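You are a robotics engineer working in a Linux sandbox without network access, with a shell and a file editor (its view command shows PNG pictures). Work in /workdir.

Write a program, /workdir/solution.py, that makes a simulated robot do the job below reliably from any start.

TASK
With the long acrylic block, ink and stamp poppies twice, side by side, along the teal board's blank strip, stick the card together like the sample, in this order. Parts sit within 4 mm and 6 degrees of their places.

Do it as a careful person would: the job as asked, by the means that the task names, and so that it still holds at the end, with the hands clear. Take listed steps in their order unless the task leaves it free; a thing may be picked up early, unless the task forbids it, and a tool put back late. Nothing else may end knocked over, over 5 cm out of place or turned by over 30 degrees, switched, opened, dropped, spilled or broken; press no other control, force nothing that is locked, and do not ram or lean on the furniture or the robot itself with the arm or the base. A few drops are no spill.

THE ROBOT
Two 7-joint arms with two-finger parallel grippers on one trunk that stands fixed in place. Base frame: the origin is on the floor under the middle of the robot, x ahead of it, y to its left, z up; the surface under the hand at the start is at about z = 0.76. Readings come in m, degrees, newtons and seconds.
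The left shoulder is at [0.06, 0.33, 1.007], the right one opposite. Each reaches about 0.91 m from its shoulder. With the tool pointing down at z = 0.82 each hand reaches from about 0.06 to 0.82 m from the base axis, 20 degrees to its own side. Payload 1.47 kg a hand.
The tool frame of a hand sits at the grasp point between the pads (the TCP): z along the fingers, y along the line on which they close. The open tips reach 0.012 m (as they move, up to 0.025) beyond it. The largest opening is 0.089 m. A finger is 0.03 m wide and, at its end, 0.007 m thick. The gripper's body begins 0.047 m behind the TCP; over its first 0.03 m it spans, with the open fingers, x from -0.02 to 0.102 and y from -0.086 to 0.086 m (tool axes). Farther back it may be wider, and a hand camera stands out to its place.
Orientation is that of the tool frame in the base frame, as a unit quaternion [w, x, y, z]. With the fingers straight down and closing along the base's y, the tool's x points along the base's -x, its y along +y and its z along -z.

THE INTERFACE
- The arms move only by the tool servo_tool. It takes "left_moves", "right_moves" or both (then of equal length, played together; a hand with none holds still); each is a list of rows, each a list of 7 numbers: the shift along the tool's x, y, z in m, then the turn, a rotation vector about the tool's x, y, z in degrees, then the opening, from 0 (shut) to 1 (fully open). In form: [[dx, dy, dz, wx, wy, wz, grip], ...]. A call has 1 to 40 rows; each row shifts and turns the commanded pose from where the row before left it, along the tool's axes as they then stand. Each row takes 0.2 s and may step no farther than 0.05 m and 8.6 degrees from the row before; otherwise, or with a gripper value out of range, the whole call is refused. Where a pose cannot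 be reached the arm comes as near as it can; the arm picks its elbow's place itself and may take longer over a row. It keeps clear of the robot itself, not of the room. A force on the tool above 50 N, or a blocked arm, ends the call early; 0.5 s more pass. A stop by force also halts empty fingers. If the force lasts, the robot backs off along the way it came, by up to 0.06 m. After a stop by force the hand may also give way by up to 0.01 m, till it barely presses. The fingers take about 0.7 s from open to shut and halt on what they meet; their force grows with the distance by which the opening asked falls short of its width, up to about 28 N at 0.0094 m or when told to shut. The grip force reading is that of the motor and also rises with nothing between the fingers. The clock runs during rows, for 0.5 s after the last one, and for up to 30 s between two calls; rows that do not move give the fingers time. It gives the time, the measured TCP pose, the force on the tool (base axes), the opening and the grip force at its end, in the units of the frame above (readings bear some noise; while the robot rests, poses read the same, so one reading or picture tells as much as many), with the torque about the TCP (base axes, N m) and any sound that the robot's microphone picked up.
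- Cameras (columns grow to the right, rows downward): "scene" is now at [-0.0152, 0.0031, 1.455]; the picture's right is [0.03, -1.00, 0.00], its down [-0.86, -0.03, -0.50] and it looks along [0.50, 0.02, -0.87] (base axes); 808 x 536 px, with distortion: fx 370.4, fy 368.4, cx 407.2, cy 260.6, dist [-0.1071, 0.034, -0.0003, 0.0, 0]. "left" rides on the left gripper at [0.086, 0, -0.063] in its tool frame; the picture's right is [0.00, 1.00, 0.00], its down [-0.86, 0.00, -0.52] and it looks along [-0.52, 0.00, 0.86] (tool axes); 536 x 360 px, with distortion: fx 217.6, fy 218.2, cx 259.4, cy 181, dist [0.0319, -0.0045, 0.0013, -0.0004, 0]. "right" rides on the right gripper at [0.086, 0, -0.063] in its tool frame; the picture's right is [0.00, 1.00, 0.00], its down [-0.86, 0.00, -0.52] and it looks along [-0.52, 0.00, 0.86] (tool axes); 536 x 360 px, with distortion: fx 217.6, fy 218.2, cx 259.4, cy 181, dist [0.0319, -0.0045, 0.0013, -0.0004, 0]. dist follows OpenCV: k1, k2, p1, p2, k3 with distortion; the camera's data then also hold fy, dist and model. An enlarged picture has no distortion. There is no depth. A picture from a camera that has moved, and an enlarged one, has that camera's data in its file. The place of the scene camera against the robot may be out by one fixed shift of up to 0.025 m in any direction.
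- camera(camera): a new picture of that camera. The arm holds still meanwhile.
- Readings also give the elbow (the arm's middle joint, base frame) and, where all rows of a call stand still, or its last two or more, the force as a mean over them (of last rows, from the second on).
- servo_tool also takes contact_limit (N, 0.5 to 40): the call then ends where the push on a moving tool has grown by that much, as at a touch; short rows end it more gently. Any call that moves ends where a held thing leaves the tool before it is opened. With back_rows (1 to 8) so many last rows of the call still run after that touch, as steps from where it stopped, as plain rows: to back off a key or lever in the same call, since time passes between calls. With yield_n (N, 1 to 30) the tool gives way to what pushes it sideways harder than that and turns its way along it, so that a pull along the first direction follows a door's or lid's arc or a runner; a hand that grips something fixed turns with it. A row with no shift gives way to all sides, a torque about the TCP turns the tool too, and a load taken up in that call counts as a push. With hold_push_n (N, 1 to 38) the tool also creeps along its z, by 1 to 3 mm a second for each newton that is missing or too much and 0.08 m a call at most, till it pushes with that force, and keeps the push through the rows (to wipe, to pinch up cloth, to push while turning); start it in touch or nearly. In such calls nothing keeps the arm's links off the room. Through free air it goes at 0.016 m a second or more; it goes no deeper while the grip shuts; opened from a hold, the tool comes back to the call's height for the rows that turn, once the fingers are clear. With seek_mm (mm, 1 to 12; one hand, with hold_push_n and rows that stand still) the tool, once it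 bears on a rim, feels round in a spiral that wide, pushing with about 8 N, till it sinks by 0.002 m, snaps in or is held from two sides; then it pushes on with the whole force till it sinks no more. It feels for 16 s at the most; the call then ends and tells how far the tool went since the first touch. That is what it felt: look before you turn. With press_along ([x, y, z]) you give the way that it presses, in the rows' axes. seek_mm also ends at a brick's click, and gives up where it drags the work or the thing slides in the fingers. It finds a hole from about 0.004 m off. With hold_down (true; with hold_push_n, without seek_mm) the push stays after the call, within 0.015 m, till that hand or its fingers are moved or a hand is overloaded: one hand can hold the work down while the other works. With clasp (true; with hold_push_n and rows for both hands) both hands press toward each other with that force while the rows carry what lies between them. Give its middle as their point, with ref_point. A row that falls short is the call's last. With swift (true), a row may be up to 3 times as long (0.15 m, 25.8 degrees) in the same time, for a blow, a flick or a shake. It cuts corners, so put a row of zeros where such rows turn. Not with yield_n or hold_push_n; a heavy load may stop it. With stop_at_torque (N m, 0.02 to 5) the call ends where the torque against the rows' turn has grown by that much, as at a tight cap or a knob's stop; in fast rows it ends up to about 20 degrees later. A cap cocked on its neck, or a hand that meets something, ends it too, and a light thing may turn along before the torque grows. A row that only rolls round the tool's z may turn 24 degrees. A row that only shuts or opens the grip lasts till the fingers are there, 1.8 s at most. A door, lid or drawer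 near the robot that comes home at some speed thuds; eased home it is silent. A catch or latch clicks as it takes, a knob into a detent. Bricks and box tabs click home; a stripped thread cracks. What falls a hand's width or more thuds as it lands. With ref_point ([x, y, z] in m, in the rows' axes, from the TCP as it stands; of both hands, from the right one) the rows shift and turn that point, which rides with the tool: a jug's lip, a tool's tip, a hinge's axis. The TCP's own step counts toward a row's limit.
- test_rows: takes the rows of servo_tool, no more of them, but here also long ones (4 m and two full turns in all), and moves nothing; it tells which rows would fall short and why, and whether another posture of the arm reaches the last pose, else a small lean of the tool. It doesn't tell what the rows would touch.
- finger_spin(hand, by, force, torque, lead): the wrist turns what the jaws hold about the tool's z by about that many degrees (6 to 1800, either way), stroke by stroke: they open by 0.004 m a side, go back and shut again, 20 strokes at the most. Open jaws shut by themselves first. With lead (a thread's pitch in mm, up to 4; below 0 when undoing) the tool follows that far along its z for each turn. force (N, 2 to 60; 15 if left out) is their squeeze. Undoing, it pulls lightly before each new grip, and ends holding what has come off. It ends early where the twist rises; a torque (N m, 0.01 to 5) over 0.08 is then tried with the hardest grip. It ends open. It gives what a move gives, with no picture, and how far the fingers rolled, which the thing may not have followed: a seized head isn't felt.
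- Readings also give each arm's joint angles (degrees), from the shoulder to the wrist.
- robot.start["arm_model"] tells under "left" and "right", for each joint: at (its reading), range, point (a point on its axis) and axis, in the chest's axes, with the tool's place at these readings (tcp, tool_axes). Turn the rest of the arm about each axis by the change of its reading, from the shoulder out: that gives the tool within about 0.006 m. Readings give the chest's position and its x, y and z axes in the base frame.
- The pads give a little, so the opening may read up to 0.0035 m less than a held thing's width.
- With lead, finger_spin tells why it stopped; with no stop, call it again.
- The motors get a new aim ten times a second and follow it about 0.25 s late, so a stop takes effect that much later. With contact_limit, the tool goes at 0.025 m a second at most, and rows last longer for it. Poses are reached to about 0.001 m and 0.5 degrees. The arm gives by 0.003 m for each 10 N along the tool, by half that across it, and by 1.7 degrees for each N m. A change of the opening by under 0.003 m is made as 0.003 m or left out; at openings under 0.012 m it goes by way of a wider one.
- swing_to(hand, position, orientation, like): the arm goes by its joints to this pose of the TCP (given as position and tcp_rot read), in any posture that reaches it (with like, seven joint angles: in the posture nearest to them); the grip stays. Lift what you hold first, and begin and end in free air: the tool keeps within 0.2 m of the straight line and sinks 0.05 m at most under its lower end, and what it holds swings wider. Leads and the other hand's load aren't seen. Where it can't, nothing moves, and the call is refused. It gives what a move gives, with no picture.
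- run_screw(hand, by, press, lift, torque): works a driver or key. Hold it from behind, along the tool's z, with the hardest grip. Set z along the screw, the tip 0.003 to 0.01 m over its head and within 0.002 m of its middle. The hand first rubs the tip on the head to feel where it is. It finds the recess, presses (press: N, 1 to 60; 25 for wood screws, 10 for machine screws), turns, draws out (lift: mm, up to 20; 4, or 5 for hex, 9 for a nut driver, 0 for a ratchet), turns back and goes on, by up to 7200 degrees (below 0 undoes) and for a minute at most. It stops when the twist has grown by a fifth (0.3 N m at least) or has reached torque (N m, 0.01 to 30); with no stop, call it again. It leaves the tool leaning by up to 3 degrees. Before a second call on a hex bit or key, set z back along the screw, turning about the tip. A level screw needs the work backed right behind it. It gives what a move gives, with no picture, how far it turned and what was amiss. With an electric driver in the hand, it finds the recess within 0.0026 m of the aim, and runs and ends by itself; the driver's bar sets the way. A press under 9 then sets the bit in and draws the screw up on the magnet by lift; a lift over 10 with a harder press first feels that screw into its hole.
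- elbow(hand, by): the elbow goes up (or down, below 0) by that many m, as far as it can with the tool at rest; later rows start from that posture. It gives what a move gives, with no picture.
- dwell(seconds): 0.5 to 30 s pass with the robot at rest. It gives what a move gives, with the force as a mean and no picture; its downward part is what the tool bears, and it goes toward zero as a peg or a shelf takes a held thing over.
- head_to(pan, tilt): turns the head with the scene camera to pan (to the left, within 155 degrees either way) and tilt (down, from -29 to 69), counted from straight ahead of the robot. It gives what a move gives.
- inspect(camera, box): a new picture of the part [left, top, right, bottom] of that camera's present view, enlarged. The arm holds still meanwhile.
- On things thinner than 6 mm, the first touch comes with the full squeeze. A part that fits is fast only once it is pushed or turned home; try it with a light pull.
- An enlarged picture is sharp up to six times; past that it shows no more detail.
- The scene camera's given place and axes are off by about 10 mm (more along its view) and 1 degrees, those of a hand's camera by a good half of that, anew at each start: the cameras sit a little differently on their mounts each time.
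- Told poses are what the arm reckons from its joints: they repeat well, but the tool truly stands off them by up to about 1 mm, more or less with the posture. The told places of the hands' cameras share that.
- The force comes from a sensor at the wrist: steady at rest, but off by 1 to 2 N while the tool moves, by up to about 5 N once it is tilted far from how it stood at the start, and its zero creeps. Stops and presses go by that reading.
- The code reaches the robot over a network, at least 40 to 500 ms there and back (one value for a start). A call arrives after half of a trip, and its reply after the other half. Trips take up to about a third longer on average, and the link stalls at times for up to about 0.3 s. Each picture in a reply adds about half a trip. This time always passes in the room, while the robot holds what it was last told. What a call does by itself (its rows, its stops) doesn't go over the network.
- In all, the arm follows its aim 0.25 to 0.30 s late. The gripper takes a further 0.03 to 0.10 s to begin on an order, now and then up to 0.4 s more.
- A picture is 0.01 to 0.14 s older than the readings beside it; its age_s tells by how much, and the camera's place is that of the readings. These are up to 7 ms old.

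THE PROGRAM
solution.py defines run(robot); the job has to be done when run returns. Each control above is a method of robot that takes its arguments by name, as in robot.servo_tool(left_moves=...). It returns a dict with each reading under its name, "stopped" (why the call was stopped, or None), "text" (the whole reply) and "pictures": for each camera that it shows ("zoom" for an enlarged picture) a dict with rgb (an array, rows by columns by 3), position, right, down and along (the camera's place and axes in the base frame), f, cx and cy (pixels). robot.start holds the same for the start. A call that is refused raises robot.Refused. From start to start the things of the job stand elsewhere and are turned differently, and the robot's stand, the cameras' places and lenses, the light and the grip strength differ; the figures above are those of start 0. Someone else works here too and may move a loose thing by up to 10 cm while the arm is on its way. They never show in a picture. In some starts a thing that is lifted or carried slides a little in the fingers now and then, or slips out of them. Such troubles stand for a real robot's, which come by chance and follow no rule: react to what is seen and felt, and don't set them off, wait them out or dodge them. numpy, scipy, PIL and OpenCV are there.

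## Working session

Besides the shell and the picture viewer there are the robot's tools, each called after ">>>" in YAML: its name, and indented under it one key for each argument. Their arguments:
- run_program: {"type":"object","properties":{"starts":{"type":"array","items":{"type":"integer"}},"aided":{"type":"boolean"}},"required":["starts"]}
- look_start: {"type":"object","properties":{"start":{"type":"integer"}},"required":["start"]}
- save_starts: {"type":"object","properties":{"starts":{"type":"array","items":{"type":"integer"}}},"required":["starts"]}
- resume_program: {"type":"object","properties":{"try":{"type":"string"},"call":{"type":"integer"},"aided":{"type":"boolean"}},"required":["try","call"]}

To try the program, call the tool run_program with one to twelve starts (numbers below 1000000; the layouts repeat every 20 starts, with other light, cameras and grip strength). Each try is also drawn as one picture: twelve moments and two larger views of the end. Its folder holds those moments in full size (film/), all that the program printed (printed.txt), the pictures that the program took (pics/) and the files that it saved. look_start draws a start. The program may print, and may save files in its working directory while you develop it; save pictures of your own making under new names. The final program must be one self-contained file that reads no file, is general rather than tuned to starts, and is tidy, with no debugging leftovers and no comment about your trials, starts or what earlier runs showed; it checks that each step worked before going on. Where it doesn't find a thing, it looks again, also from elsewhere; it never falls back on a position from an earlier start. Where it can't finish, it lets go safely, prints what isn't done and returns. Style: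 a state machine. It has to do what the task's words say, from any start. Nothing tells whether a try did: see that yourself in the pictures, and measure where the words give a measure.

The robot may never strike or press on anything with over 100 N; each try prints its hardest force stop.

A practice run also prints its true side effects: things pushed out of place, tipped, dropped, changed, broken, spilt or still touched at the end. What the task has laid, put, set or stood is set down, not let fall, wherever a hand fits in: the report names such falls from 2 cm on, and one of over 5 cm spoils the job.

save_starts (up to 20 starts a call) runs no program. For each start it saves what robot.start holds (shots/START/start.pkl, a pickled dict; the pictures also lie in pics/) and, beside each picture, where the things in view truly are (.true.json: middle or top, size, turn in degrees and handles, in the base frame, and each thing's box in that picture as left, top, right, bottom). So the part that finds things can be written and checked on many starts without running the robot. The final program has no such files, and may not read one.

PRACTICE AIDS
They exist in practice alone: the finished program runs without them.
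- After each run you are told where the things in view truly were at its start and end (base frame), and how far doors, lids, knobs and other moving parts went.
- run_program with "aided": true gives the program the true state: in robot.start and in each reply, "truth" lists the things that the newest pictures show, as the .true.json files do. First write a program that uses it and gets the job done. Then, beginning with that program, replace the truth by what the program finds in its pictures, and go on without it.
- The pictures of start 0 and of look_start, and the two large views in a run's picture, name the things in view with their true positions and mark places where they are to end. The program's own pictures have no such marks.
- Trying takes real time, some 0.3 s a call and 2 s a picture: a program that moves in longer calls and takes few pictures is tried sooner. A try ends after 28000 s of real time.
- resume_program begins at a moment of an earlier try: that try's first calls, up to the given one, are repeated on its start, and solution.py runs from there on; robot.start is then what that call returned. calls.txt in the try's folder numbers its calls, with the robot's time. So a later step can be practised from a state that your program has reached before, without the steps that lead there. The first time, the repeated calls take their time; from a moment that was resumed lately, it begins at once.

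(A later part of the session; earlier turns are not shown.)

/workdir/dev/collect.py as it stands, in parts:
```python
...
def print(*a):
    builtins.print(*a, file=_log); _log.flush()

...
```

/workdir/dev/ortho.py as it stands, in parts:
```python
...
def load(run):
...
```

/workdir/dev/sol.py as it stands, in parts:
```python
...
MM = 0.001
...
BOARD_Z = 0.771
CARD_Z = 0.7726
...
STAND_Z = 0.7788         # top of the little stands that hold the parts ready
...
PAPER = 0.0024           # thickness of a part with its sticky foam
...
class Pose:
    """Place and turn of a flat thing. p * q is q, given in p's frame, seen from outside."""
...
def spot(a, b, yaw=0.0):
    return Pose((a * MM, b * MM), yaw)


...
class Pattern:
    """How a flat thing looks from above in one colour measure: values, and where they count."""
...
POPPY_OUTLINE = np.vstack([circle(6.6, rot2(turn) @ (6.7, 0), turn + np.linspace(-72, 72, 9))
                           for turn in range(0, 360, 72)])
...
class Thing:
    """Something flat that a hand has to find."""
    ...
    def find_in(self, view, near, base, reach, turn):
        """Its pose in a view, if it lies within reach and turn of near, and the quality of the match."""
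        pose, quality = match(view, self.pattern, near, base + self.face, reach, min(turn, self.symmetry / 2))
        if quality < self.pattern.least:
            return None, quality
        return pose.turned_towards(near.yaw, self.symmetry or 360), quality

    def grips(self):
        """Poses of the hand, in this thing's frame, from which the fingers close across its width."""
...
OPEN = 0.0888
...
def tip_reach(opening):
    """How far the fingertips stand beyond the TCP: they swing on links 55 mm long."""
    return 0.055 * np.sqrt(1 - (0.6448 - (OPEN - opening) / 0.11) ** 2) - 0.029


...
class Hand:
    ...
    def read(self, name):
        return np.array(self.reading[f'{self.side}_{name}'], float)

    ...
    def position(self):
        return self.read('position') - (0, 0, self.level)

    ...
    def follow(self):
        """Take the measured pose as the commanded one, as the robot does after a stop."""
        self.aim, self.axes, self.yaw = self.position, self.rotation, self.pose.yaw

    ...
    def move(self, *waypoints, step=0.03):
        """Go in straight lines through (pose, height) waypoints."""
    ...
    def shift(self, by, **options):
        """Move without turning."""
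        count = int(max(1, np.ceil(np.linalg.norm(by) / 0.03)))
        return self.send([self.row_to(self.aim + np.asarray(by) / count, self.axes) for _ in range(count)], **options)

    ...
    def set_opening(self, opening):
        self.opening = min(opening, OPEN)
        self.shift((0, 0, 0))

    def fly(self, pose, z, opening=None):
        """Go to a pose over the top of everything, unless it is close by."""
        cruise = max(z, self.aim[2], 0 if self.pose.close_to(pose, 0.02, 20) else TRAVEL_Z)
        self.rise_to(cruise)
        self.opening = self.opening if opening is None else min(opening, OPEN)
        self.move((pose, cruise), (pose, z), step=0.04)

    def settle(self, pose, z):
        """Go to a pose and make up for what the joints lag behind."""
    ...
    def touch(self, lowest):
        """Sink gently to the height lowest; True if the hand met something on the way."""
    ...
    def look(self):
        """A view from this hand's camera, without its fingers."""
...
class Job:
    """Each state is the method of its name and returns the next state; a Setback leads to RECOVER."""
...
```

```bash
cd /workdir; ls shots/0 shots/0/pics; python3 -c "
import json
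d=json.load(open('shots/0/pics/000_scene.true.json'))
for t in (d if isinstance(d,list) else d.get('things',d)): print(t)
" | cut -c1-260
```

```text
shots/0:
pics
start.pkl

shots/0/pics:
000_left.json
000_left.png
000_left.true.json
000_right.json
000_right.png
000_right.true.json
000_scene.json
000_scene.png
000_scene.true.json
{'name': 'long acrylic block', 'centre': [0.509, -0.301, 0.772], 'size': [0.148, 0.059, 0.016], 'yaw': 161.0, 'tilt': 0, 'foot_top_z': [0.764, 0.78], 'box': [521, 199, 557, 255]}
{'name': 'blank strip', 'centre': [0.287, -0.112, 0.78], 'size': [0.14, 0.057, 0.002], 'yaw': -90.0, 'tilt': 0, 'foot_top_z': [0.779, 0.781], 'box': [432, 295, 502, 322]}
{'name': 'red dotted border', 'centre': [0.365, -0.112, 0.78], 'size': [0.14, 0.01, 0.002], 'yaw': -90.0, 'tilt': 0, 'foot_top_z': [0.779, 0.781], 'box': [432, 271, 497, 278]}
{'name': 'red dotted border', 'centre': [0.407, -0.112, 0.78], 'size': [0.14, 0.01, 0.002], 'yaw': -90.0, 'tilt': 0, 'foot_top_z': [0.779, 0.781], 'box': [432, 255, 495, 261]}
{'name': 'green banner', 'centre': [0.403, 0.22, 0.78], 'size': [0.064, 0.02, 0.002], 'yaw': -90.0, 'tilt': 0, 'foot_top_z': [0.779, 0.781], 'box': [299, 252, 329, 261]}
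{'name': 'red paper poppy', 'centre': [0.343, 0.258, 0.78], 'size': [0.024, 0.025, 0.002], 'yaw': -90.0, 'tilt': 0, 'foot_top_z': [0.779, 0.781], 'box': [286, 273, 299, 284]}
{'name': 'orange paper poppy', 'centre': [0.343, 0.186, 0.78], 'size': [0.024, 0.025, 0.002], 'yaw': -90.0, 'tilt': 0, 'foot_top_z': [0.779, 0.781], 'box': [319, 274, 332, 285]}
{'name': 'black poppy centre', 'centre': [0.279, 0.258, 0.781], 'size': [0.012, 0.012, 0.005], 'yaw': -90.0, 'tilt': 0, 'foot_top_z': [0.779, 0.784], 'box': [283, 303, 289, 309]}
{'name': 'black poppy centre', 'centre': [0.279, 0.186, 0.781], 'size': [0.012, 0.012, 0.005], 'yaw': -90.0, 'tilt': 0, 'foot_top_z': [0.779, 0.784], 'box': [317, 304, 324, 311]}
{'name': 'black ink pad', 'centre': [0.371, -0.318, 0.769], 'size': [0.066, 0.097, 0.018], 'yaw': 0.0, 'tilt': 0, 'foot_top_z': [0.76, 0.778], 'box': [532, 264, 580, 293]}
{'name': 'poppy field cling stamp', 'centre': [0.509, -0.301, 0.762], 'size': [0.076, 0.05, 0.004], 'yaw': -19.0, 'tilt': 180, 'foot_top_z': [0.76, 0.764], 'box': [525, 214, 550, 241]}
{'name': 'sample card easel', 'centre': [0.404, 0.06, 0.831], 'size': [0.148, 0.069, 0.121], 'yaw': -90.0, 'tilt': 0, 'foot_top_z': [0.771, 0.892], 'box': [347, 213, 421, 274]}
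{'name': 'teal layout board', 'centre': [0.335, 0.06, 0.769], 'size': [0.51, 0.21, 0.019], 'yaw': -90.0, 'tilt': 0, 'foot_top_z': [0.76, 0.779], 'box': [256, 244, 509, 338]}
{'name': 'cream card base', 'centre': [0.295, 0.06, 0.772], 'size': [0.14, 0.108, 0.002], 'yaw': -90.0, 'tilt': 0, 'foot_top_z': [0.771, 0.773], 'box': [346, 280, 417, 330]}
{'name': 'dragonfly cling stamp', 'centre': [0.646, 0.248, 0.767], 'size': [0.035, 0.057, 0.004], 'yaw': -79.0, 'tilt': 0, 'foot_top_z': [0.765, 0.769]}
{'name': 'grid paper', 'centre': [0.636, 0.098, 0.763], 'corners': [[0.775, -0.119, 0.763], [0.776, 0.313, 0.763], [0.497, 0.314, 0.763], [0.496, -0.118, 0.763]], 'top_z': 0.763, 'own_corners': [[0.497, 0.314, 0.763], [0.496, -0.118, 0.763], [0.775, -0.119, 0.
```

```bash
cd /workdir; for f in runs/02[19]_start*/log.txt; do echo "== $f"; grep -n -A4 "^PICK" $f | grep -E "PICK|touch|open" | awk '/PICK/{n=$0;next} /touch True/{t=$0;next} /open/{ if(t!="") print n "|" t "|" $0; t=""}' | cut -c1-260 | sed 's/   */ /g' | head -12; done; cat dev/exp1.py | head -40
```

```text
== runs/021_start0/log.txt
== runs/021_start1/log.txt
== runs/021_start10/log.txt
== runs/029_start0/log.txt
== runs/029_start12/log.txt
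601:PICK red poppy call 447 t 656.5 cpu 41|603- touch True at [312.4, 209.4, 796.4] tip 771.2 low 790.1 F [-0.1, 0.3, 0.5]|605- open 21.3 gap 21.1 gf 0.0 at [313.4, 209.1, 799.0] F [0.5, -0.5, 3.6]
634:PICK red poppy call 472 t 698.1 cpu 43|636- touch True at [312.7, 209.7, 796.4] tip 771.2 low 790.1 F [-0.5, -0.5, 1.7]|637- open 21.3 gap 21.6 gf 0.9 at [313.0, 209.5, 799.2] F [-0.7, 1.2, 5.2]
666:PICK red poppy call 496 t 738.7 cpu 45|668- touch True at [312.9, 208.8, 796.4] tip 771.2 low 790.1 F [-0.1, -0.3, -0.6]|670- open 21.3 gap 20.9 gf 0.1 at [313.8, 208.5, 798.9] F [0.4, -0.3, 4.6]
700:PICK red poppy call 523 t 783.9 cpu 47|702- touch True at [311.6, 211.0, 796.5] tip 771.3 low 790.1 F [0.0, 0.5, 1.5]|704- open 21.3 gap 21.1 gf 0.0 at [311.8, 210.2, 799.2] F [0.3, -0.5, 4.4]
733:PICK red poppy call 547 t 824.2 cpu 49|735- touch True at [311.4, 210.7, 796.6] tip 771.4 low 790.1 F [0.0, 0.2, 0.5]|736- open 21.3 gap 21.6 gf 0.8 at [311.6, 210.9, 799.1] F [-1.6, 1.0, 5.1]
765:PICK red poppy call 570 t 862.7 cpu 51|767- touch True at [311.3, 211.6, 796.3] tip 771.1 low 790.1 F [0.2, 0.2, 0.3]|768- open 21.3 gap 21.1 gf 0.9 at [311.8, 211.4, 799.2] F [-0.3, 0.6, 4.7]
797:PICK red poppy call 594 t 902.7 cpu 53|799- touch True at [311.1, 210.5, 796.5] tip 771.3 low 790.1 F [0.0, 0.1, 0.3]|801- open 21.3 gap 21.6 gf 1.1 at [311.7, 210.2, 799.1] F [-1.0, 0.9, 4.2]
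== runs/029_start13/log.txt
== runs/029_start2/log.txt
== runs/029_start3/log.txt

def tr(r, w):
    return [(*(round(v*1000) for v in t['centre']), t.get('yaw'), t.get('tilt')) for t in r.get('truth', []) if w in t['name']]
def run(robot):
    job = Job(robot); h = job.left
    h.fix, h.level, card = CAL['left']; h.card = Pose(*card)
    h.yaw = 200; h.follow(); h.opening = 0.024
    robot.camera(camera='left')
    rng = np.random.default_rng(4)
    out = open('exp.txt', 'w')
    me = lambda: min(tr(h.reading, 'poppy centre'), key=lambda t: t[1])
    def log(*a): print(*a, me(), tr(h.reading, 'orange paper'), tr(h.reading,'cream'), file=out, flush=True)
    h.set_opening(0)
    where = lambda: np.array(me()[:2]) * MM
    off = h.pose.xy - where(); z0 = me()[2]
    up = lambda: me()[2] > z0 + 2
    z = CARD_Z + PAPER + 5*MM + tip_reach(0); n = miss = false = 0
    for i in range(70):
        h.move((Pose(where() + off + rng.uniform(-1, 1, 2) * MM, 90 + rng.uniform(-1, 1)), z + 5*MM))
        for attempt in range(5):
            h.touch(z - 3*MM); zz = h.position[2]; h.press(9, 1.0, rocking=attempt > 0)
            free = job.lift_off(h)
            log(i, attempt, 'z %.1f' % ((zz - tip_reach(0))*1000), 'free' if free else 'CLING', 'STUCK' if up() else '')
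            n += up(); miss += up() and free; false += not up() and not free
            if not up(): break
        if up(): print('lost'); break
    print(i, n, miss, false, me(), tr(h.reading, 'orange paper'), tr(h.reading,'cream'))
```

```bash
cd /workdir; python3 dev/pics.py runs/029_start12 91,97 800 2; cat dev/pics.py; ls runs/029_start12 runs/029_start12/film
```

```text
import sys,glob,cv2,numpy as np,os
d=sys.argv[1]; calls=[int(x) for x in sys.argv[2].split(',')]; w=int(sys.argv[3]) if len(sys.argv)>3 else 536; cols=int(sys.argv[4]) if len(sys.argv)>4 else 3
ims=[]
for c in calls:
    f=sorted(glob.glob(f'{d}/pics/*.png'),key=lambda f:int(os.path.basename(f).split('_')[0]))[c+2]; im=cv2.imread(f); s=min(w/im.shape[1],w*0.672/im.shape[0])
    im=cv2.resize(im,None,fx=s,fy=s,interpolation=cv2.INTER_AREA); o=np.zeros((int(w*0.672)+1,w+1,3),np.uint8); o[:im.shape[0],:im.shape[1]]=im
    cv2.putText(o,str(c),(4,16),0,0.55,(0,255,255),2); ims.append(o)
while len(ims)%cols and len(ims)>cols: ims.append(ims[0]*0)
cv2.imwrite('/tmp/a.png',np.vstack([np.hstack(ims[i:i+cols]) for i in range(0,len(ims),cols)]))
runs/029_start12:
cal.pkl
calls.txt
film
film.png
log.txt
pics
printed.txt
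solution.py

runs/029_start12/film:
00_0s.png
01_22s.png
02_78s.png
03_117s.png
04_163s.png
05_246s.png
06_334s.png
07_510s.png
08_601s.png
09_704s.png
10_869s.png
11_950s.png
```

View /tmp/a.png

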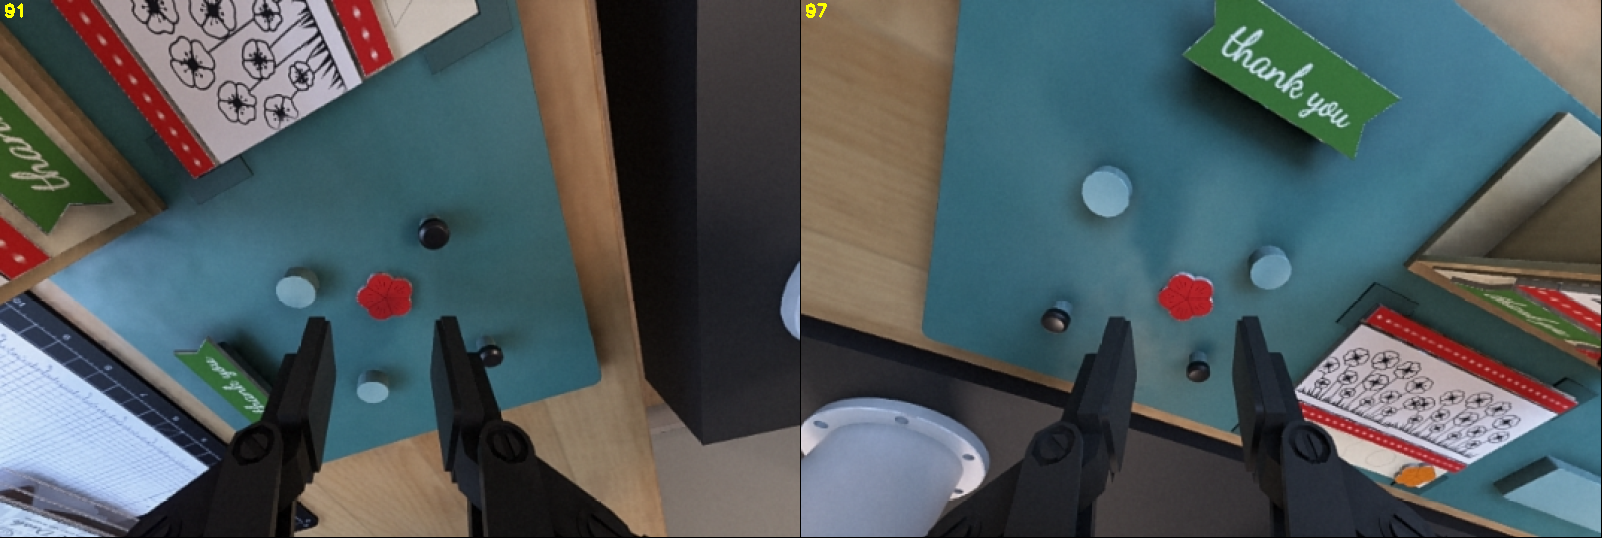

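```bash
cd /workdir; cat > dev/mkexp.sh <<'EOF'
#!/bin/bash
# mkexp.sh runs/NNN_startK exp.py
cd /workdir
cat dev/parts/p[1-5]_*.py > dev/sol.py
python3 - "$1" > /tmp/cal.py <<'PY'
import pickle,sys,numpy as np
c=pickle.load(open(sys.argv[1]+'/cal.pkl','rb'))
print('CAL = {')
for k,(f,l,card) in c.items(): print(f'  {k!r}: (np.array({f.tolist()}), {float(l)}, ({card[0].tolist()}, {card[1]})),')
print('}')
PY
cat dev/sol.py /tmp/cal.py "$2" > solution.py
EOF
chmod +x dev/mkexp.sh
cat > dev/exp2.py <<'EOF'

def tr(r, w):
    return [(*(round(v*1000) for v in t['centre']), t.get('yaw'), t.get('tilt')) for t in r.get('truth', []) if w in t['name']]
def run(robot):
    job = Job(robot); h = job.left
    h.fix, h.level, card = CAL['left']; h.card = Pose(*card)
    h.yaw = 100; h.follow()
    out = open('exp.txt', 'w')
    def log(*a): print(*a, file=out, flush=True)
    t = Thing('p', h, Pattern(red, POPPY_OUTLINE, 3*MM), POPPY_OUTLINE, 72, Pose((0.3116, 0.2096), -26.1), BOARD_Z)
    grip = t.grips()[0]
    h.fly(t.pose * grip, 0.83, 0.0373)
    st = lambda: f'gap {h.read("finger_gap")*1000:.1f} gf {h.read("grasp_force")} tip {(h.position[2]-tip_reach(h.read("finger_gap")))*1000:.1f} F {np.round(h.read("force")-h.tare,1).tolist()}'
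    for mode, up, close in (('plain', 1.0, [25, 24, 23, 22]), ('plain', 0.3, [21.3]), ('plain', -0.5, [21.3]), ('plain', -1.5, [21.3]), ('plain', -1.5, [24]), ('push', 3, [21.3]), ('push', 6, [21.3]), ('plain', -3, [21.3])):
        h.fly(t.pose * grip, 0.83, 0.0373)
        p, q = t.find_in(h.look(), t.pose, t.base, 0.02, 12); t.pose = p
        h.settle(t.pose * grip, t.base + 0.026 + 0.006)
        h.touch(t.base + 0.026 - 0.006)
        log(mode, up, 'touch', st())
        if mode == 'plain':
            h.shift((0, 0, up * MM))
            for c in close:
                h.set_opening(c * MM); log('   close', c, st())
        else:
            h.opening = close[0] * MM
            h.reading = robot.servo_tool(left_moves=[[0,0,0,0,0,0,0.0373/OPEN]]*3 + [[0,0,0,0,0,0,h.opening/OPEN]]*5, hold_push_n=up); h.follow(); log('   close', st(), h.reading['stopped'])
        z = h.aim[2]
        try:
            h.shift((0, 0, 0.008)); robot.camera(camera='left'); log('   up', st(), tr(h.reading, 'red paper'))
            h.shift((0, 0, -0.007))
        except Setback as e: log('   setback', e)
        h.set_opening(0.0373)
EOF
dev/mkexp.sh runs/029_start12 dev/exp2.py
```

```text
(no output)
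```

>>> resume_program:
  try: "029_start12"
  call: 447
  aided: true

```text
start 12: the program crashed; ended at 688 s after 23 calls; force stops 0; side effects: pc red is still touched; picture: runs/030_start12/film.png
truly, at the start (base frame, m): long acrylic block middle [0.533, -0.257, 0.772], turned 44.0 degrees; blank strip middle [0.287, -0.112, 0.78], turned -90.0 degrees; red dotted border middle [0.365, -0.112, 0.78], turned -90.0 degrees; red dotted border middle [0.407, -0.112, 0.78], turned -90.0 degrees; green banner middle [0.403, 0.22, 0.78], turned -90.0 degrees; red paper poppy middle [0.343, 0.258, 0.78], turned -90.0 degrees; orange paper poppy middle [0.343, 0.186, 0.78], turned -90.0 degrees; black poppy centre middle [0.279, 0.258, 0.781], turned -90.0 degrees; black poppy centre middle [0.279, 0.186, 0.781], turned -90.0 degrees; sample card easel middle [0.404, 0.06, 0.831], turned -90.0 degrees; teal layout board middle [0.335, 0.06, 0.769], turned -90.0 degrees; cream card base middle [0.295, 0.06, 0.772], turned -90.0 degrees; black ink pad middle [0.332, -0.272, 0.769], turned -8.0 degrees; dragonfly cling stamp middle [0.645, 0.255, 0.767], turned -79.0 degrees; grid paper middle [0.634, 0.104, 0.763], its own corners [[0.495, 0.321, 0.763], [0.494, -0.111, 0.763], [0.773, -0.112, 0.763], [0.774, 0.32, 0.763]], 100% lying open; poppy field cling stamp middle [0.533, -0.257, 0.762], turned -136.0 degrees
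truly, at the end (base frame, m): long acrylic block middle [0.533, -0.257, 0.772], turned 44.0 degrees; blank strip middle [0.309, 0.06, 0.774], turned -90.0 degrees; red dotted border middle [0.273, 0.059, 0.774], turned -90.0 degrees; red dotted border middle [0.344, 0.06, 0.774], turned -90.0 degrees; green banner middle [0.403, 0.22, 0.78], turned -90.0 degrees; red paper poppy middle [0.311, 0.21, 0.772], turned -44.0 degrees; orange paper poppy middle [0.254, 0.008, 0.774], turned -90.0 degrees; black poppy centre middle [0.279, 0.258, 0.781], turned -90.0 degrees; black poppy centre middle [0.279, 0.186, 0.781], turned -90.0 degrees; cream card base middle [0.295, 0.06, 0.772], turned -90.0 degrees; teal layout board middle [0.335, 0.06, 0.769], turned -90.0 degrees; sample card easel middle [0.404, 0.06, 0.831], turned -90.0 degrees; stamp cleaner spray trigger middle [0.498, -0.62, 0.94], turned to -0.0 degrees (shut 0.0, open 20.0); stamp cleaner spray middle [0.525, -0.635, 0.872], turned -30.0 degrees; wheat ear cling stamp middle [0.632, 0.317, 0.767], turned 11.0 degrees; grid paper middle [0.634, 0.104, 0.763], its own corners [[0.495, 0.321, 0.763], [0.494, -0.111, 0.763], [0.773, -0.112, 0.763], [0.774, 0.32, 0.763]], 100% lying open
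truly, parts that move: plate of the stamping platform turns from 0 (shut) to 108 (open) degrees: -0.2 at the start, -0.2 to -0.2 on the way, -0.2 at the end; stamp cleaner spray trigger turns from 0 (shut) to 20 (open) degrees: -0 at the start, -0 to -0 on the way, -0 at the end
Traceback (most recent call last):
  File "solution.py", line 1235, in run
    h.set_opening(c * MM); log('   close', c, st())
    ~~~~~~~~~~~~~^^^^^^^^
  File "solution.py", line 570, in set_opening
    self.shift((0, 0, 0))
    ~~~~~~~~~~^^^^^^^^^^^
  File "solution.py", line 562, in shift
    return self.send([self.row_to(self.aim + np.asarray(by) / count, self.axes) for _ in range(count)], **options)
           ~~~~~~~~~^^^^^^^^^^^^^^^^^^^^^^^^^^^^^^^^^^^^^^^^^^^^^^^^^^^^^^^^^^^^^^^^^^^^^^^^^^^^^^^^^^^^^^^^^^^^^^
  File "solution.py", line 544, in send
    raise Setback(stopped or f'the {self.side} arm fell short')
<run_path>.Setback: stopped in row 1 (left hand): the held thing left the tool; the commanded pose is now the measured one
```

```bash
cd /workdir; cat runs/030_start12/exp.txt; tail -8 runs/030_start12/calls.txt | cut -c1-300
```

```text
plain 1.0 touch gap 36.8 gf 0.5 tip 771.4 F [-0.3, 0.2, 1.3]
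   close 25 gap 25.2 gf 0.6 tip 772.1 F [-0.7, 0.4, 2.1]
   close 24 gap 25.2 gf 0.4 tip 772.2 F [-1.0, 0.2, 2.6]
   close 23 gap 22.4 gf 1.0 tip 773.0 F [-2.7, 1.2, 6.1]
   close 22 gap 22.4 gf 0.8 tip 772.9 F [-2.4, 1.3, 6.0]
   up gap 22.0 gf 0.1 tip 779.5 F [-0.1, 0.1, 0.1] [(312, 209, 772, -44.0, 0)]
plain 0.3 touch gap 37.2 gf 0.1 tip 771.2 F [0.1, 0.1, 0.5]
463 678.5 s servo_tool
464 679.9 s servo_tool
465 680.4 s camera
466 681.8 s servo_tool
467 683.0 s servo_tool
468 684.7 s servo_tool
469 685.9 s servo_tool
470 687.9 s servo_tool
```

```bash
cd /workdir; cat > dev/exp2.py <<'EOF'

def tr(r, w):
    return [(*(round(v*1000) for v in t['centre']), t.get('yaw'), t.get('tilt')) for t in r.get('truth', []) if w in t['name']]
def run(robot):
    job = Job(robot); h = job.left
    h.fix, h.level, card = CAL['left']; h.card = Pose(*card)
    h.yaw = 100; h.follow()
    out = open('exp.txt', 'w')
    def log(*a): print(*a, file=out, flush=True)
    t = Thing('p', h, Pattern(red, POPPY_OUTLINE, 3*MM), POPPY_OUTLINE, 72, Pose((0.3116, 0.2096), -26.1), BOARD_Z)
    grip = t.grips()[0]
    st = lambda: f'gap {h.read("finger_gap")*1000:.1f} gf {h.read("grasp_force")} tip {(h.position[2]-tip_reach(h.read("finger_gap")))*1000:.1f} F {np.round(h.read("force")-h.tare,1).tolist()}'
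    for o in (37.3, 25, 21):
        h.fly(h.card * spot(16, 162+60, 90), 0.803, o*MM); h.touch(0.79); log('bare', st())
    for mode, up, close in (('plain', 1.0, [21.3]), ('plain', 0.3, [21.3]), ('plain', -0.5, [21.3]), ('plain', -1.5, [21.3]), ('plain', -1.5, [24]), ('push', 3, [21.3]), ('push', 6, [21.3]), ('plain', -3, [21.3]), ('plain', -3, [24]), ('plain', 1.5, [21.3])):
      try:
        h.fly(t.pose * grip, 0.83, 0.0373)
        p, q = t.find_in(h.look(), t.pose, t.base, 0.02, 12); t.pose = p
        h.settle(t.pose * grip, t.base + 0.026 + 0.006)
        h.touch(t.base + 0.026 - 0.006)
        log(mode, up, 'touch', st())
        if mode == 'plain':
            h.shift((0, 0, up * MM))
            for c in close:
                h.set_opening(c * MM); log('   close', c, st())
        else:
            h.opening = close[0] * MM
            h.reading = robot.servo_tool(left_moves=[[0,0,0,0,0,0,0.0373/OPEN]]*3 + [[0,0,0,0,0,0,h.opening/OPEN]]*5, hold_push_n=up); h.follow(); log('   close', st(), h.reading['stopped'])
        h.shift((0, 0, 0.008)); robot.camera(camera='left'); log('   up', st(), tr(h.reading, 'red paper'))
        h.touch(0.79)
      except Setback as e: log('   setback', e, st())
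      h.opening = 0.0373
      try: h.shift((0,0,0))
      except Setback as e: log('   setback2', e)
EOF
dev/mkexp.sh runs/029_start12 dev/exp2.py
```

```text
(no output)
```

>>> resume_program:
  try: "029_start12"
  call: 447
  aided: true

```text
start 12: the program crashed; ended at 711 s after 38 calls; force stops 0; side effects: none; picture: runs/031_start12/film.png
truly, at the start (base frame, m): long acrylic block middle [0.533, -0.257, 0.772], turned 44.0 degrees; blank strip middle [0.287, -0.112, 0.78], turned -90.0 degrees; red dotted border middle [0.365, -0.112, 0.78], turned -90.0 degrees; red dotted border middle [0.407, -0.112, 0.78], turned -90.0 degrees; green banner middle [0.403, 0.22, 0.78], turned -90.0 degrees; red paper poppy middle [0.343, 0.258, 0.78], turned -90.0 degrees; orange paper poppy middle [0.343, 0.186, 0.78], turned -90.0 degrees; black poppy centre middle [0.279, 0.258, 0.781], turned -90.0 degrees; black poppy centre middle [0.279, 0.186, 0.781], turned -90.0 degrees; sample card easel middle [0.404, 0.06, 0.831], turned -90.0 degrees; teal layout board middle [0.335, 0.06, 0.769], turned -90.0 degrees; cream card base middle [0.295, 0.06, 0.772], turned -90.0 degrees; black ink pad middle [0.332, -0.272, 0.769], turned -8.0 degrees; dragonfly cling stamp middle [0.645, 0.255, 0.767], turned -79.0 degrees; grid paper middle [0.634, 0.104, 0.763], its own corners [[0.495, 0.321, 0.763], [0.494, -0.111, 0.763], [0.773, -0.112, 0.763], [0.774, 0.32, 0.763]], 100% lying open; poppy field cling stamp middle [0.533, -0.257, 0.762], turned -136.0 degrees
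truly, at the end (base frame, m): long acrylic block middle [0.533, -0.257, 0.772], turned 44.0 degrees; blank strip middle [0.309, 0.06, 0.774], turned -90.0 degrees; red dotted border middle [0.274, 0.059, 0.774], turned -90.0 degrees; red dotted border middle [0.344, 0.06, 0.774], turned -90.0 degrees; green banner middle [0.403, 0.22, 0.78], turned -90.0 degrees; red paper poppy middle [0.287, 0.218, 0.772], turned -170.0 degrees; orange paper poppy middle [0.254, 0.008, 0.774], turned -90.0 degrees; black poppy centre middle [0.279, 0.258, 0.781], turned -90.0 degrees; black poppy centre middle [0.279, 0.186, 0.781], turned -90.0 degrees; cream card base middle [0.296, 0.06, 0.772], turned -90.0 degrees; teal layout board middle [0.335, 0.06, 0.769], turned -90.0 degrees; sample card easel middle [0.404, 0.06, 0.831], turned -90.0 degrees; stamp cleaner spray trigger middle [0.498, -0.62, 0.94], turned to -0.0 degrees (shut 0.0, open 20.0); stamp cleaner spray middle [0.525, -0.635, 0.872], turned -30.0 degrees; wheat ear cling stamp middle [0.632, 0.317, 0.767], turned 11.0 degrees; grid paper middle [0.634, 0.104, 0.763], its own corners [[0.495, 0.321, 0.763], [0.494, -0.111, 0.763], [0.773, -0.112, 0.763], [0.774, 0.32, 0.763]], 100% lying open
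truly, parts that move: stamp cleaner spray trigger turns from 0 (shut) to 20 (open) degrees: -0 at the start, -0 to -0 on the way, -0 at the end
Traceback (most recent call last):
  File "solution.py", line 1231, in run
    h.settle(t.pose * grip, t.base + 0.026 + 0.006)
             ~~~~~~~^~~~~~
TypeError: unsupported operand type(s) for *: 'NoneType' and 'Pose'
```

```bash
cd /workdir; cat runs/031_start12/exp.txt | cut -c1-200
```

```text
bare gap 36.8 gf 0.0 tip 771.2 F [-0.4, 0.0, 0.8]
bare gap 24.8 gf 0.1 tip 771.0 F [0.2, 0.1, 0.4]
bare gap 20.9 gf 0.0 tip 771.3 F [-0.2, -0.2, 0.4]
plain 1.0 touch gap 36.8 gf 0.0 tip 771.2 F [-0.2, 0.3, 0.9]
   close 21.3 gap 21.6 gf 0.0 tip 773.0 F [1.0, 0.2, 3.2]
   up gap 22.0 gf 0.1 tip 779.5 F [-0.1, -0.3, -0.2] [(312, 209, 772, -44.0, 0)]
plain 0.3 touch gap 36.8 gf 0.1 tip 771.4 F [-0.4, 0.4, 1.7]
   setback stopped in row 1 (left hand): the held thing left the tool; the commanded pose is now the measured one gap 21.6 gf 0.1 tip 773.0 F [0.9, -0.5, 1.8]
```

```bash
cd /workdir; grep -h -A3 "^PICK" runs/029_start0/log.txt runs/029_start13/log.txt | grep -E "PICK|open" | cut -c1-90 | paste - - | head -20
cat > dev/exp2.py <<'EOF'

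def tr(r, w):
    return [(*(round(v*1000) for v in t['centre']), t.get('yaw'), t.get('tilt')) for t in r.get('truth', []) if w in t['name']]
def run(robot):
    job = Job(robot); h = job.left
    h.fix, h.level, card = CAL['left']; h.card = Pose(*card)
    h.yaw = 100; h.follow()
    out = open('exp.txt', 'w')
    def log(*a): print(*a, file=out, flush=True)
    t = Thing('p', h, Pattern(red, POPPY_OUTLINE, 3*MM), POPPY_OUTLINE, 72, Pose((0.3116, 0.2096), -26.1), BOARD_Z)
    grip = t.grips()[0]
    st = lambda: f'gap {h.read("finger_gap")*1000:.1f} gf {h.read("grasp_force")} tip {(h.position[2]-tip_reach(h.read("finger_gap")))*1000:.1f} F {np.round(h.read("force")-h.tare,1).tolist()}'
    for mode, up, close in TRIALS:
      try:
        h.fly(t.pose * grip, 0.83, 0.0373)
        p, q = t.find_in(h.look(), t.pose, t.base, 0.05, 36); t.pose = p
        h.settle(t.pose * grip, t.base + 0.026 + 0.006)
        h.touch(t.base + 0.026 - 0.006)
        log(mode, up, 'touch', st())
        if mode == 'plain':
            h.shift((0, 0, up * MM))
            for c in close:
                h.set_opening(c * MM); log('   close', c, st())
        else:
            h.opening = close[0] * MM
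            h.reading = robot.servo_tool(left_moves=[[0,0,0,0,0,0,0.0373/OPEN]]*3 + [[0,0,0,0,0,0,h.opening/OPEN]]*5, hold_push_n=up); h.follow(); log('   close', st(), h.reading['stopped'])
        h.shift((0, 0, 0.008)); robot.camera(camera='left'); log('   up', st(), tr(h.reading, 'red paper'))
        h.touch(0.79)
      except Setback as e: log('   setback', e, st())
      h.shift((0,0,0.001))
      h.opening = 0.0373
      try: h.shift((0,0,0))
      except Setback as e: log('   setback2', e)
TRIALS = (('plain', -0.5, [23.5]), ('plain', -0.5, [22.5]), ('plain', -1.5, [23.5]), ('plain', -1.5, [22.5]), ('plain', -1.5, [21.3]),  ('plain', -3, [23.5]), ('plain', -3, [21.3]), ('push', 3, [23]), ('push', 6, [23]), ('push', 6, [21.3]), ('plain', 0.5, [23.5]))
EOF
dev/mkexp.sh runs/029_start12 dev/exp2.py
```

```text
PICK acrylic block call 63 t 96.1 cpu 6	   open 0.0 gap 58.8 gf 27.6 at [507.8, -300.3, 786.4] F [0.2, 0.3, 0.1]
PICK strip call 204 t 265.4 cpu 19	PICK lower border call 256 t 326.2 cpu 23
PICK upper border call 328 t 408.5 cpu 26	PICK orange poppy call 387 t 482.1 cpu 29
PICK red poppy call 427 t 534.9 cpu 31	   open 21.3 gap 25.2 gf 18.2 at [342.1, 258.0, 804.2] F [0.5, 0.2, 0.0]
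PICK banner call 464 t 575.6 cpu 32	PICK orange poppy's centre call 515 t 633.0 cpu 35
PICK red poppy's centre call 560 t 681.5 cpu 36	PICK acrylic block call 60 t 86.9 cpu 6
   open 0.0 gap 59.2 gf 27.6 at [617.6, -414.4, 786.0] F [0.6, 0.0, 0.2]	PICK strip call 200 t 240.4 cpu 19
   open 53.0 gap 57.2 gf 10.9 at [336.8, -213.1, 801.1] F [0.0, -0.3, 0.4]	PICK lower border call 255 t 299.1 cpu 23
   open 6.0 gap 9.9 gf 18.0 at [414.5, -229.0, 803.9] F [0.2, -0.1, 0.1]	PICK upper border call 309 t 355.9 cpu 26
PICK orange poppy call 366 t 423.9 cpu 29	PICK red poppy call 403 t 466.2 cpu 30
PICK banner call 454 t 530.6 cpu 32	PICK orange poppy's centre call 492 t 568.7 cpu 34
PICK red poppy's centre call 530 t 607.5 cpu 35	
```

>>> resume_program:
  try: "029_start12"
  call: 447
  aided: true

```text
start 12: the program ran to its end; ended at 860 s after 157 calls; force stops 0; side effects: pc board is still touched; picture: runs/032_start12/film.png
truly, at the start (base frame, m): long acrylic block middle [0.533, -0.257, 0.772], turned 44.0 degrees; blank strip middle [0.287, -0.112, 0.78], turned -90.0 degrees; red dotted border middle [0.365, -0.112, 0.78], turned -90.0 degrees; red dotted border middle [0.407, -0.112, 0.78], turned -90.0 degrees; green banner middle [0.403, 0.22, 0.78], turned -90.0 degrees; red paper poppy middle [0.343, 0.258, 0.78], turned -90.0 degrees; orange paper poppy middle [0.343, 0.186, 0.78], turned -90.0 degrees; black poppy centre middle [0.279, 0.258, 0.781], turned -90.0 degrees; black poppy centre middle [0.279, 0.186, 0.781], turned -90.0 degrees; sample card easel middle [0.404, 0.06, 0.831], turned -90.0 degrees; teal layout board middle [0.335, 0.06, 0.769], turned -90.0 degrees; cream card base middle [0.295, 0.06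, 0.772], turned -90.0 degrees; black ink pad middle [0.332, -0.272, 0.769], turned -8.0 degrees; dragonfly cling stamp middle [0.645, 0.255, 0.767], turned -79.0 degrees; grid paper middle [0.634, 0.104, 0.763], its own corners [[0.495, 0.321, 0.763], [0.494, -0.111, 0.763], [0.773, -0.112, 0.763], [0.774, 0.32, 0.763]], 100% lying open; poppy field cling stamp middle [0.533, -0.257, 0.762], turned -136.0 degrees
truly, at the end (base frame, m): long acrylic block middle [0.533, -0.257, 0.772], turned 44.0 degrees; blank strip middle [0.308, 0.06, 0.774], turned -90.0 degrees; red dotted border middle [0.273, 0.059, 0.774], turned -90.0 degrees; red dotted border middle [0.344, 0.06, 0.774], turned -90.0 degrees; green banner middle [0.402, 0.22, 0.78], turned -90.0 degrees; red paper poppy middle [0.318, 0.206, 0.772], turned -43.0 degrees; orange paper poppy middle [0.253, 0.008, 0.774], turned -90.0 degrees; black poppy centre middle [0.278, 0.258, 0.781], turned -90.0 degrees; black poppy centre middle [0.279, 0.186, 0.781], turned -90.0 degrees; cream card base middle [0.295, 0.06, 0.772], turned -90.0 degrees; teal layout board middle [0.335, 0.06, 0.769], turned -90.0 degrees; sample card easel middle [0.404, 0.06, 0.831], turned -90.0 degrees; stamp cleaner spray trigger middle [0.498, -0.62, 0.94], turned to -0.0 degrees (shut 0.0, open 20.0); stamp cleaner spray middle [0.525, -0.635, 0.872], turned -30.0 degrees; grid paper middle [0.634, 0.104, 0.763], its own corners [[0.495, 0.321, 0.763], [0.494, -0.111, 0.763], [0.773, -0.112, 0.763], [0.774, 0.32, 0.763]], 100% lying open; wheat ear cling stamp middle [0.632, 0.317, 0.767], turned 11.0 degrees
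truly, parts that move: stamp cleaner spray trigger turns from 0 (shut) to 20 (open) degrees: -0 at the start, -0 to -0 on the way, -0 at the end
```

```bash
cd /workdir; cat runs/032_start12/exp.txt | cut -c1-200
```

```text
plain -0.5 touch gap 36.8 gf 0.0 tip 771.2 F [-0.4, 0.4, 1.3]
   setback stopped in row 1 (left hand): the held thing left the tool; the commanded pose is now the measured one gap 23.2 gf 0.0 tip 773.3 F [-0.8, 0.6, 1.9]
plain -0.5 touch gap 37.7 gf 0.0 tip 771.3 F [-0.4, 0.7, 1.6]
   setback stopped in row 1 (left hand): the held thing left the tool; the commanded pose is now the measured one gap 22.8 gf 0.0 tip 773.3 F [-0.1, 0.1, 1.6]
plain -1.5 touch gap 36.8 gf 0.1 tip 771.4 F [0.4, 0.1, 1.0]
   close 23.5 gap 25.2 gf 16.7 tip 771.2 F [-1.6, 0.5, 6.3]
   setback stopped in row 1 (left hand): the held thing left the tool; the commanded pose is now the measured one gap 23.7 gf 0.1 tip 776.7 F [-0.3, -0.3, 0.4]
plain -1.5 touch gap 37.2 gf 0.1 tip 777.0 F [-0.5, 0.7, 0.6]
   close 22.5 gap 22.4 gf 0.0 tip 774.9 F [0.2, 0.0, 0.0]
   up gap 22.4 gf 0.0 tip 782.6 F [0.1, -0.1, 0.3] [(314, 208, 772, -43.0, 0)]
plain -1.5 touch gap 37.2 gf 0.0 tip 777.6 F [0.0, 0.3, 0.4]
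   close 21.3 gap 21.1 gf 0.0 tip 775.4 F [1.3, -0.4, -0.1]
   up gap 21.1 gf 0.1 tip 783.4 F [1.3, 0.0, -0.4] [(314, 208, 772, -43.0, 0)]
plain -3 touch gap 37.2 gf 0.1 tip 771.2 F [-0.4, 0.4, 1.5]
   setback stopped in row 1 (left hand): the held thing left the tool; the commanded pose is now the measured one gap 23.7 gf 1.3 tip 772.5 F [1.6, -0.4, 3.8]
plain -3 touch gap 37.2 gf 0.1 tip 778.0 F [-0.7, 1.9, -3.4]
   close 21.3 gap 21.6 gf 0.0 tip 773.6 F [0.5, 0.5, -4.8]
   up gap 21.6 gf 0.1 tip 782.4 F [0.4, 0.7, -5.3] [(317, 206, 772, -43.0, 0)]
push 3 touch gap 37.7 gf 0.0 tip 779.3 F [-0.8, -1.6, -7.0]
   close gap 22.4 gf 0.1 tip 773.2 F [-1.5, -1.6, -4.1] None
   up gap 22.4 gf 0.0 tip 780.0 F [-1.0, -1.9, -7.0] [(318, 206, 772, -43.0, 0)]
push 6 touch gap 37.7 gf 0.0 tip 779.4 F [-1.8, -2.8, -6.7]
   close gap 23.7 gf 1.2 tip 772.5 F [-3.6, -2.1, -0.3] None
   up gap 22.8 gf 0.1 tip 777.9 F [-2.0, -3.0, -6.8] [(318, 206, 772, -43.0, 0)]
push 6 touch gap 36.8 gf 0.1 tip 779.6 F [-1.0, -0.1, -5.3]
   close gap 21.6 gf 1.0 tip 773.0 F [-2.7, 0.3, -0.8] None
   up gap 21.1 gf 0.1 tip 778.8 F [-0.8, -0.4, -6.6] [(318, 206, 772, -43.0, 0)]
plain 0.5 touch gap 37.2 gf 0.0 tip 779.0 F [-1.1, -0.3, -6.4]
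   close 23.5 gap 23.2 gf 0.0 tip 778.1 F [-0.7, -0.7, -7.4]
   up gap 23.2 gf 0.0 tip 787.2 F [-0.8, -0.8, -7.6] [(318, 206, 772, -43.0, 0)]
```

```bash
cd /workdir; cat > dev/exp3.py <<'EOF'

def tr(r, w):
    return [(*(round(v*1000) for v in t['centre']), t.get('yaw'), t.get('tilt')) for t in r.get('truth', []) if w in t['name']]
def run(robot):
    job = Job(robot); h = job.left
    h.fix, h.level, card = CAL['left']; h.card = Pose(*card)
    h.yaw = 100; h.follow()
    out = open('exp.txt', 'w')
    def log(*a): print(*a, file=out, flush=True)
    t = Thing('p', h, Pattern(orange, POPPY_OUTLINE, 3*MM), POPPY_OUTLINE, 72, h.card * spot(48, 126), STAND_Z)
    grip = t.grips()[0]
    st = lambda: f'gap {h.read("finger_gap")*1000:.1f} gf {h.read("grasp_force")} tip-base {(h.position[2]-tip_reach(h.read("finger_gap"))-t.base)*1000:.1f} F {np.round(h.read("force")-h.tare,1).tolist()}'
    def see():
        h.fly(t.pose * grip, 0.83, 0.0373)
        p, q = t.find_in(h.look(), t.pose, t.base, 0.03, 36); t.pose = p
    def attempt(close):
        z = h.aim[2]
        try:
            h.set_opening(close * MM); log('   close', close, st())
            h.shift((0, 0, 0.006)); robot.camera(camera='left'); log('   up', st(), tr(h.reading, 'orange paper'))
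            h.move((h.pose, z + 0.0005))
        except Setback as e: log('   setback', str(e)[:40], st())
        h.opening = 0.0373
        try: h.shift((0,0,0))
        except Setback as e: log('   setback2', e)
    for depth in (-0.7, 0, 0.4, 0.8, 1.2):
        see(); h.settle(t.pose * grip, t.base + 0.026 + depth * MM); h.tare = h.read('force'); log('stand', depth, st())
        attempt(21.3)
    see(); h.settle(t.pose * grip, t.base + 0.026 - 0.0007); h.set_opening(0.0213); h.shift((0,0,0.008))
    h.move((h.card * spot(13, 126, 90), h.aim[2]), (h.card * spot(13, 0, 90), h.aim[2])); h.touch(0.79); h.set_opening(0.0373)
    t.pose, t.base = h.card * spot(13, 0), CARD_Z + PAPER
    for up, close in ((1.0, 21.3), (0.3, 21.3), (0.3, 23.5), (-1, 21.3), (-1, 23.5), (1.0, 23.5)):
        see(); h.settle(t.pose * grip, t.base + 0.032); h.touch(t.base + 0.02); log('strip', up, st()); h.shift((0, 0, up * MM)); attempt(close)
EOF
dev/mkexp.sh runs/029_start0 dev/exp3.py
```

```text
(no output)
```

>>> resume_program:
  try: "029_start0"
  call: 387
  aided: true

```text
start 0: the program ran to its end; ended at 618 s after 121 calls; force stops 0; side effects: none; picture: runs/033_start0/film.png
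truly, at the start (base frame, m): long acrylic block middle [0.509, -0.301, 0.772], turned 161.0 degrees; blank strip middle [0.287, -0.112, 0.78], turned -90.0 degrees; red dotted border middle [0.365, -0.112, 0.78], turned -90.0 degrees; red dotted border middle [0.407, -0.112, 0.78], turned -90.0 degrees; green banner middle [0.403, 0.22, 0.78], turned -90.0 degrees; red paper poppy middle [0.343, 0.258, 0.78], turned -90.0 degrees; orange paper poppy middle [0.343, 0.186, 0.78], turned -90.0 degrees; black poppy centre middle [0.279, 0.258, 0.781], turned -90.0 degrees; black poppy centre middle [0.279, 0.186, 0.781], turned -90.0 degrees; black ink pad middle [0.371, -0.318, 0.769], turned 0.0 degrees; poppy field cling stamp middle [0.509, -0.301, 0.762], turned -19.0 degrees; sample card easel middle [0.404, 0.06, 0.831], turned -90.0 degrees; teal layout board middle [0.335, 0.06, 0.769], turned -90.0 degrees; cream card base middle [0.295, 0.06, 0.772], turned -90.0 degrees; dragonfly cling stamp middle [0.646, 0.248, 0.767], turned -79.0 degrees; grid paper middle [0.636, 0.098, 0.763], its own corners [[0.497, 0.314, 0.763], [0.496, -0.118, 0.763], [0.775, -0.119, 0.763], [0.776, 0.313, 0.763]], 100% lying open
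truly, at the end (base frame, m): long acrylic block middle [0.509, -0.302, 0.772], turned 160.0 degrees; blank strip middle [0.307, 0.061, 0.774], turned -90.0 degrees; red dotted border middle [0.272, 0.06, 0.774], turned -90.0 degrees; red dotted border middle [0.343, 0.059, 0.774], turned -90.0 degrees; green banner middle [0.402, 0.22, 0.78], turned -90.0 degrees; red paper poppy middle [0.343, 0.258, 0.78], turned -90.0 degrees; orange paper poppy middle [0.307, 0.056, 0.776], turned -106.0 degrees; black poppy centre middle [0.279, 0.258, 0.781], turned -90.0 degrees; black poppy centre middle [0.278, 0.186, 0.781], turned -90.0 degrees; cream card base middle [0.293, 0.06, 0.772], turned -90.0 degrees; teal layout board middle [0.333, 0.06, 0.769], turned -90.0 degrees; sample card easel middle [0.402, 0.06, 0.831], turned -90.0 degrees; stamp cleaner spray trigger middle [0.498, -0.62, 0.94], turned to -0.0 degrees (shut 0.0, open 20.0); stamp cleaner spray middle [0.525, -0.635, 0.872], turned -30.0 degrees; grid paper middle [0.636, 0.098, 0.763], its own corners [[0.497, 0.314, 0.763], [0.496, -0.118, 0.763], [0.775, -0.119, 0.763], [0.776, 0.313, 0.763]], 100% lying open; white card strip middle [0.652, 0.095, 0.765], its own corners [[0.625, 0.166, 0.766], [0.622, 0.026, 0.765], [0.679, 0.025, 0.765], [0.682, 0.164, 0.766]], 100% lying open
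truly, parts that move: plate of the stamping platform turns from 0 (shut) to 108 (open) degrees: -0.2 at the start, -0.2 to -0.2 on the way, -0.2 at the end; stamp cleaner spray trigger turns from 0 (shut) to 20 (open) degrees: -0 at the start, -0 to -0 on the way, -0 at the end
```

```bash
cd /workdir; cat runs/033_start0/exp.txt | cut -c1-200
```

```text
stand -0.7 gap 37.2 gf 0.0 tip-base -0.2 F [0.0, 0.0, 0.0]
   close 21.3 gap 25.2 gf 18.4 tip-base -0.8 F [0.0, -0.1, 0.0]
   up gap 25.2 gf 17.8 tip-base 5.8 F [-0.3, 0.0, 0.2] [(342, 186, 787, -90.0, 0)]
stand 0 gap 36.8 gf 0.0 tip-base 1.2 F [0.0, 0.0, 0.0]
   close 21.3 gap 21.6 gf 0.1 tip-base 2.0 F [0.5, -1.2, 4.2]
   up gap 21.6 gf 0.0 tip-base 6.4 F [0.1, -0.1, 0.1] [(343, 186, 780, -90.0, 0)]
stand 0.4 gap 37.6 gf 0.1 tip-base 1.2 F [0.0, 0.0, 0.0]
   close 21.3 gap 21.6 gf 0.1 tip-base 2.3 F [0.8, 0.4, 3.1]
   up gap 21.6 gf 0.1 tip-base 6.8 F [-0.2, -0.3, 0.1] [(343, 186, 780, -90.0, 0)]
stand 0.8 gap 37.6 gf 0.2 tip-base 1.9 F [0.0, 0.0, 0.0]
   close 21.3 gap 22.0 gf 0.0 tip-base 2.3 F [-0.8, 0.3, 3.3]
   up gap 21.6 gf 0.0 tip-base 7.2 F [0.3, -0.3, 0.2] [(343, 186, 780, -90.0, 0)]
stand 1.2 gap 37.6 gf 0.0 tip-base 2.0 F [0.0, 0.0, 0.0]
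   close 21.3 gap 22.0 gf 0.0 tip-base 2.3 F [1.1, -0.4, 2.7]
   up gap 21.6 gf 0.1 tip-base 7.5 F [0.1, -0.1, 0.0] [(343, 186, 780, -90.0, 0)]
strip 1.0 gap 36.8 gf 0.0 tip-base 0.1 F [-0.6, 0.2, 1.2]
   close 21.3 gap 20.8 gf 0.1 tip-base 2.0 F [0.6, -0.6, 2.6]
   up gap 21.2 gf 0.0 tip-base 6.1 F [-0.4, 0.0, 0.1] [(304, 62, 776, -88.0, 0)]
strip 0.3 gap 37.2 gf 0.0 tip-base -0.1 F [-0.3, 0.4, 1.5]
   close 21.3 gap 17.5 gf 0.1 tip-base 2.2 F [-0.9, -0.1, 5.8]
   setback stopped in row 1 (left hand): the held t gap 21.6 gf 0.0 tip-base 6.0 F [0.2, 0.0, -0.1]
strip 0.3 gap 37.6 gf 0.0 tip-base 0.2 F [-0.5, 0.3, 1.0]
   close 23.5 gap 25.2 gf 26.6 tip-base 0.2 F [-0.7, 1.0, 3.4]
   setback stopped in row 1 (left hand): the held t gap 17.5 gf 0.0 tip-base 5.5 F [-0.1, 0.4, 0.1]
strip -1 gap 37.2 gf 0.0 tip-base 0.8 F [0.3, 0.3, 1.6]
   close 21.3 gap 17.5 gf 0.2 tip-base 2.0 F [0.2, 0.7, 7.1]
   setback stopped in row 1 (left hand): the held t gap 21.2 gf 0.1 tip-base 4.2 F [0.3, -0.1, 0.1]
strip -1 gap 37.2 gf 0.0 tip-base -0.1 F [-0.4, 0.5, 0.5]
   setback stopped in row 1 (left hand): the held t gap 26.4 gf 2.3 tip-base 0.1 F [0.0, 0.2, 0.2]
strip 1.0 gap 37.2 gf 0.0 tip-base 0.0 F [-0.4, 0.4, 1.4]
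   setback stopped in row 1 (left hand): the held t gap 23.1 gf 0.0 tip-base 2.3 F [0.3, -0.1, 1.2]
```

```bash
cd /workdir; for f in runs/0[12]*_start*/log.txt; do n=$(grep -c "left the tool" $f); [ $n -gt 0 ] && { echo "== $f"; grep -B14 "STOP.*left the tool" $f | grep -E "^[A-Z]|open|STOP|held " | cut -c1-130 | tail -12; }; done 2>/dev/null | head -70
```

```text
== runs/012_start0/log.txt
   open 6.0 gap 10.0 gf 18.6 at [403.5, -127.6, 804.2] F [0.6, -0.5, 0.2]
   held (-14.4,-2.4,89.3) hang 25.4 gap 10.0 gf 18.3
LAY upper border call 362 t 469.4 cpu 34
   STOP 363 stopped in row 10 (right hand): the held thing left the tool; the commanded pose is now the measured one
== runs/020_start0/log.txt
FIND strip call 183 t 240.7 cpu 16
PICK strip call 186 t 247.4 cpu 17
   open 53.0 gap 57.2 gf 9.0 at [286.3, -111.7, 800.9] F [0.7, 0.3, 0.7]
   held (0.4,-1.6,89.6) hang 22.1 gap 57.2 gf 8.8
LAY strip call 195 t 256.9 cpu 17
   STOP 196 stopped in row 7 (right hand): the held thing left the tool; the commanded pose is now the measured one
== runs/029_start12/log.txt
PICK red poppy call 421 t 621.8 cpu 39
   open 21.3 gap 25.2 gf 18.4 at [344.7, 258.0, 803.8] F [0.3, 0.2, 0.3]
   held (-0.3,-0.6,-88.6) hang 25.0 gap 25.2 gf 18.7
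LAY red poppy call 430 t 632.5 cpu 39
   STOP 431 stopped in row 7 (left hand): the held thing left the tool; the commanded pose is now the measured one
== runs/029_start2/log.txt
PICK acrylic block call 61 t 89.1 cpu 7
   open 0.0 gap 59.2 gf 27.5 at [488.9, -389.6, 786.0] F [0.2, -0.3, 0.1]
   STOP 69 stopped in row 2 (right hand): the held thing left the tool; the commanded pose is now the measured one
NEXT upper border call 374 t 417.4 cpu 32
FIND orange poppy call 376 t 423.2 cpu 32
PICK orange poppy call 379 t 430.9 cpu 32
   open 21.3 gap 25.2 gf 18.5 at [343.5, 86.6, 804.2] F [0.3, -0.3, 0.3]
   held (-0.3,1.5,-251.1) hang 25.4 gap 24.0 gf 16.9
LAY orange poppy call 388 t 439.1 cpu 32
   STOP 389 stopped in row 6 (left hand): the held thing left the tool; the commanded pose is now the measured one
```

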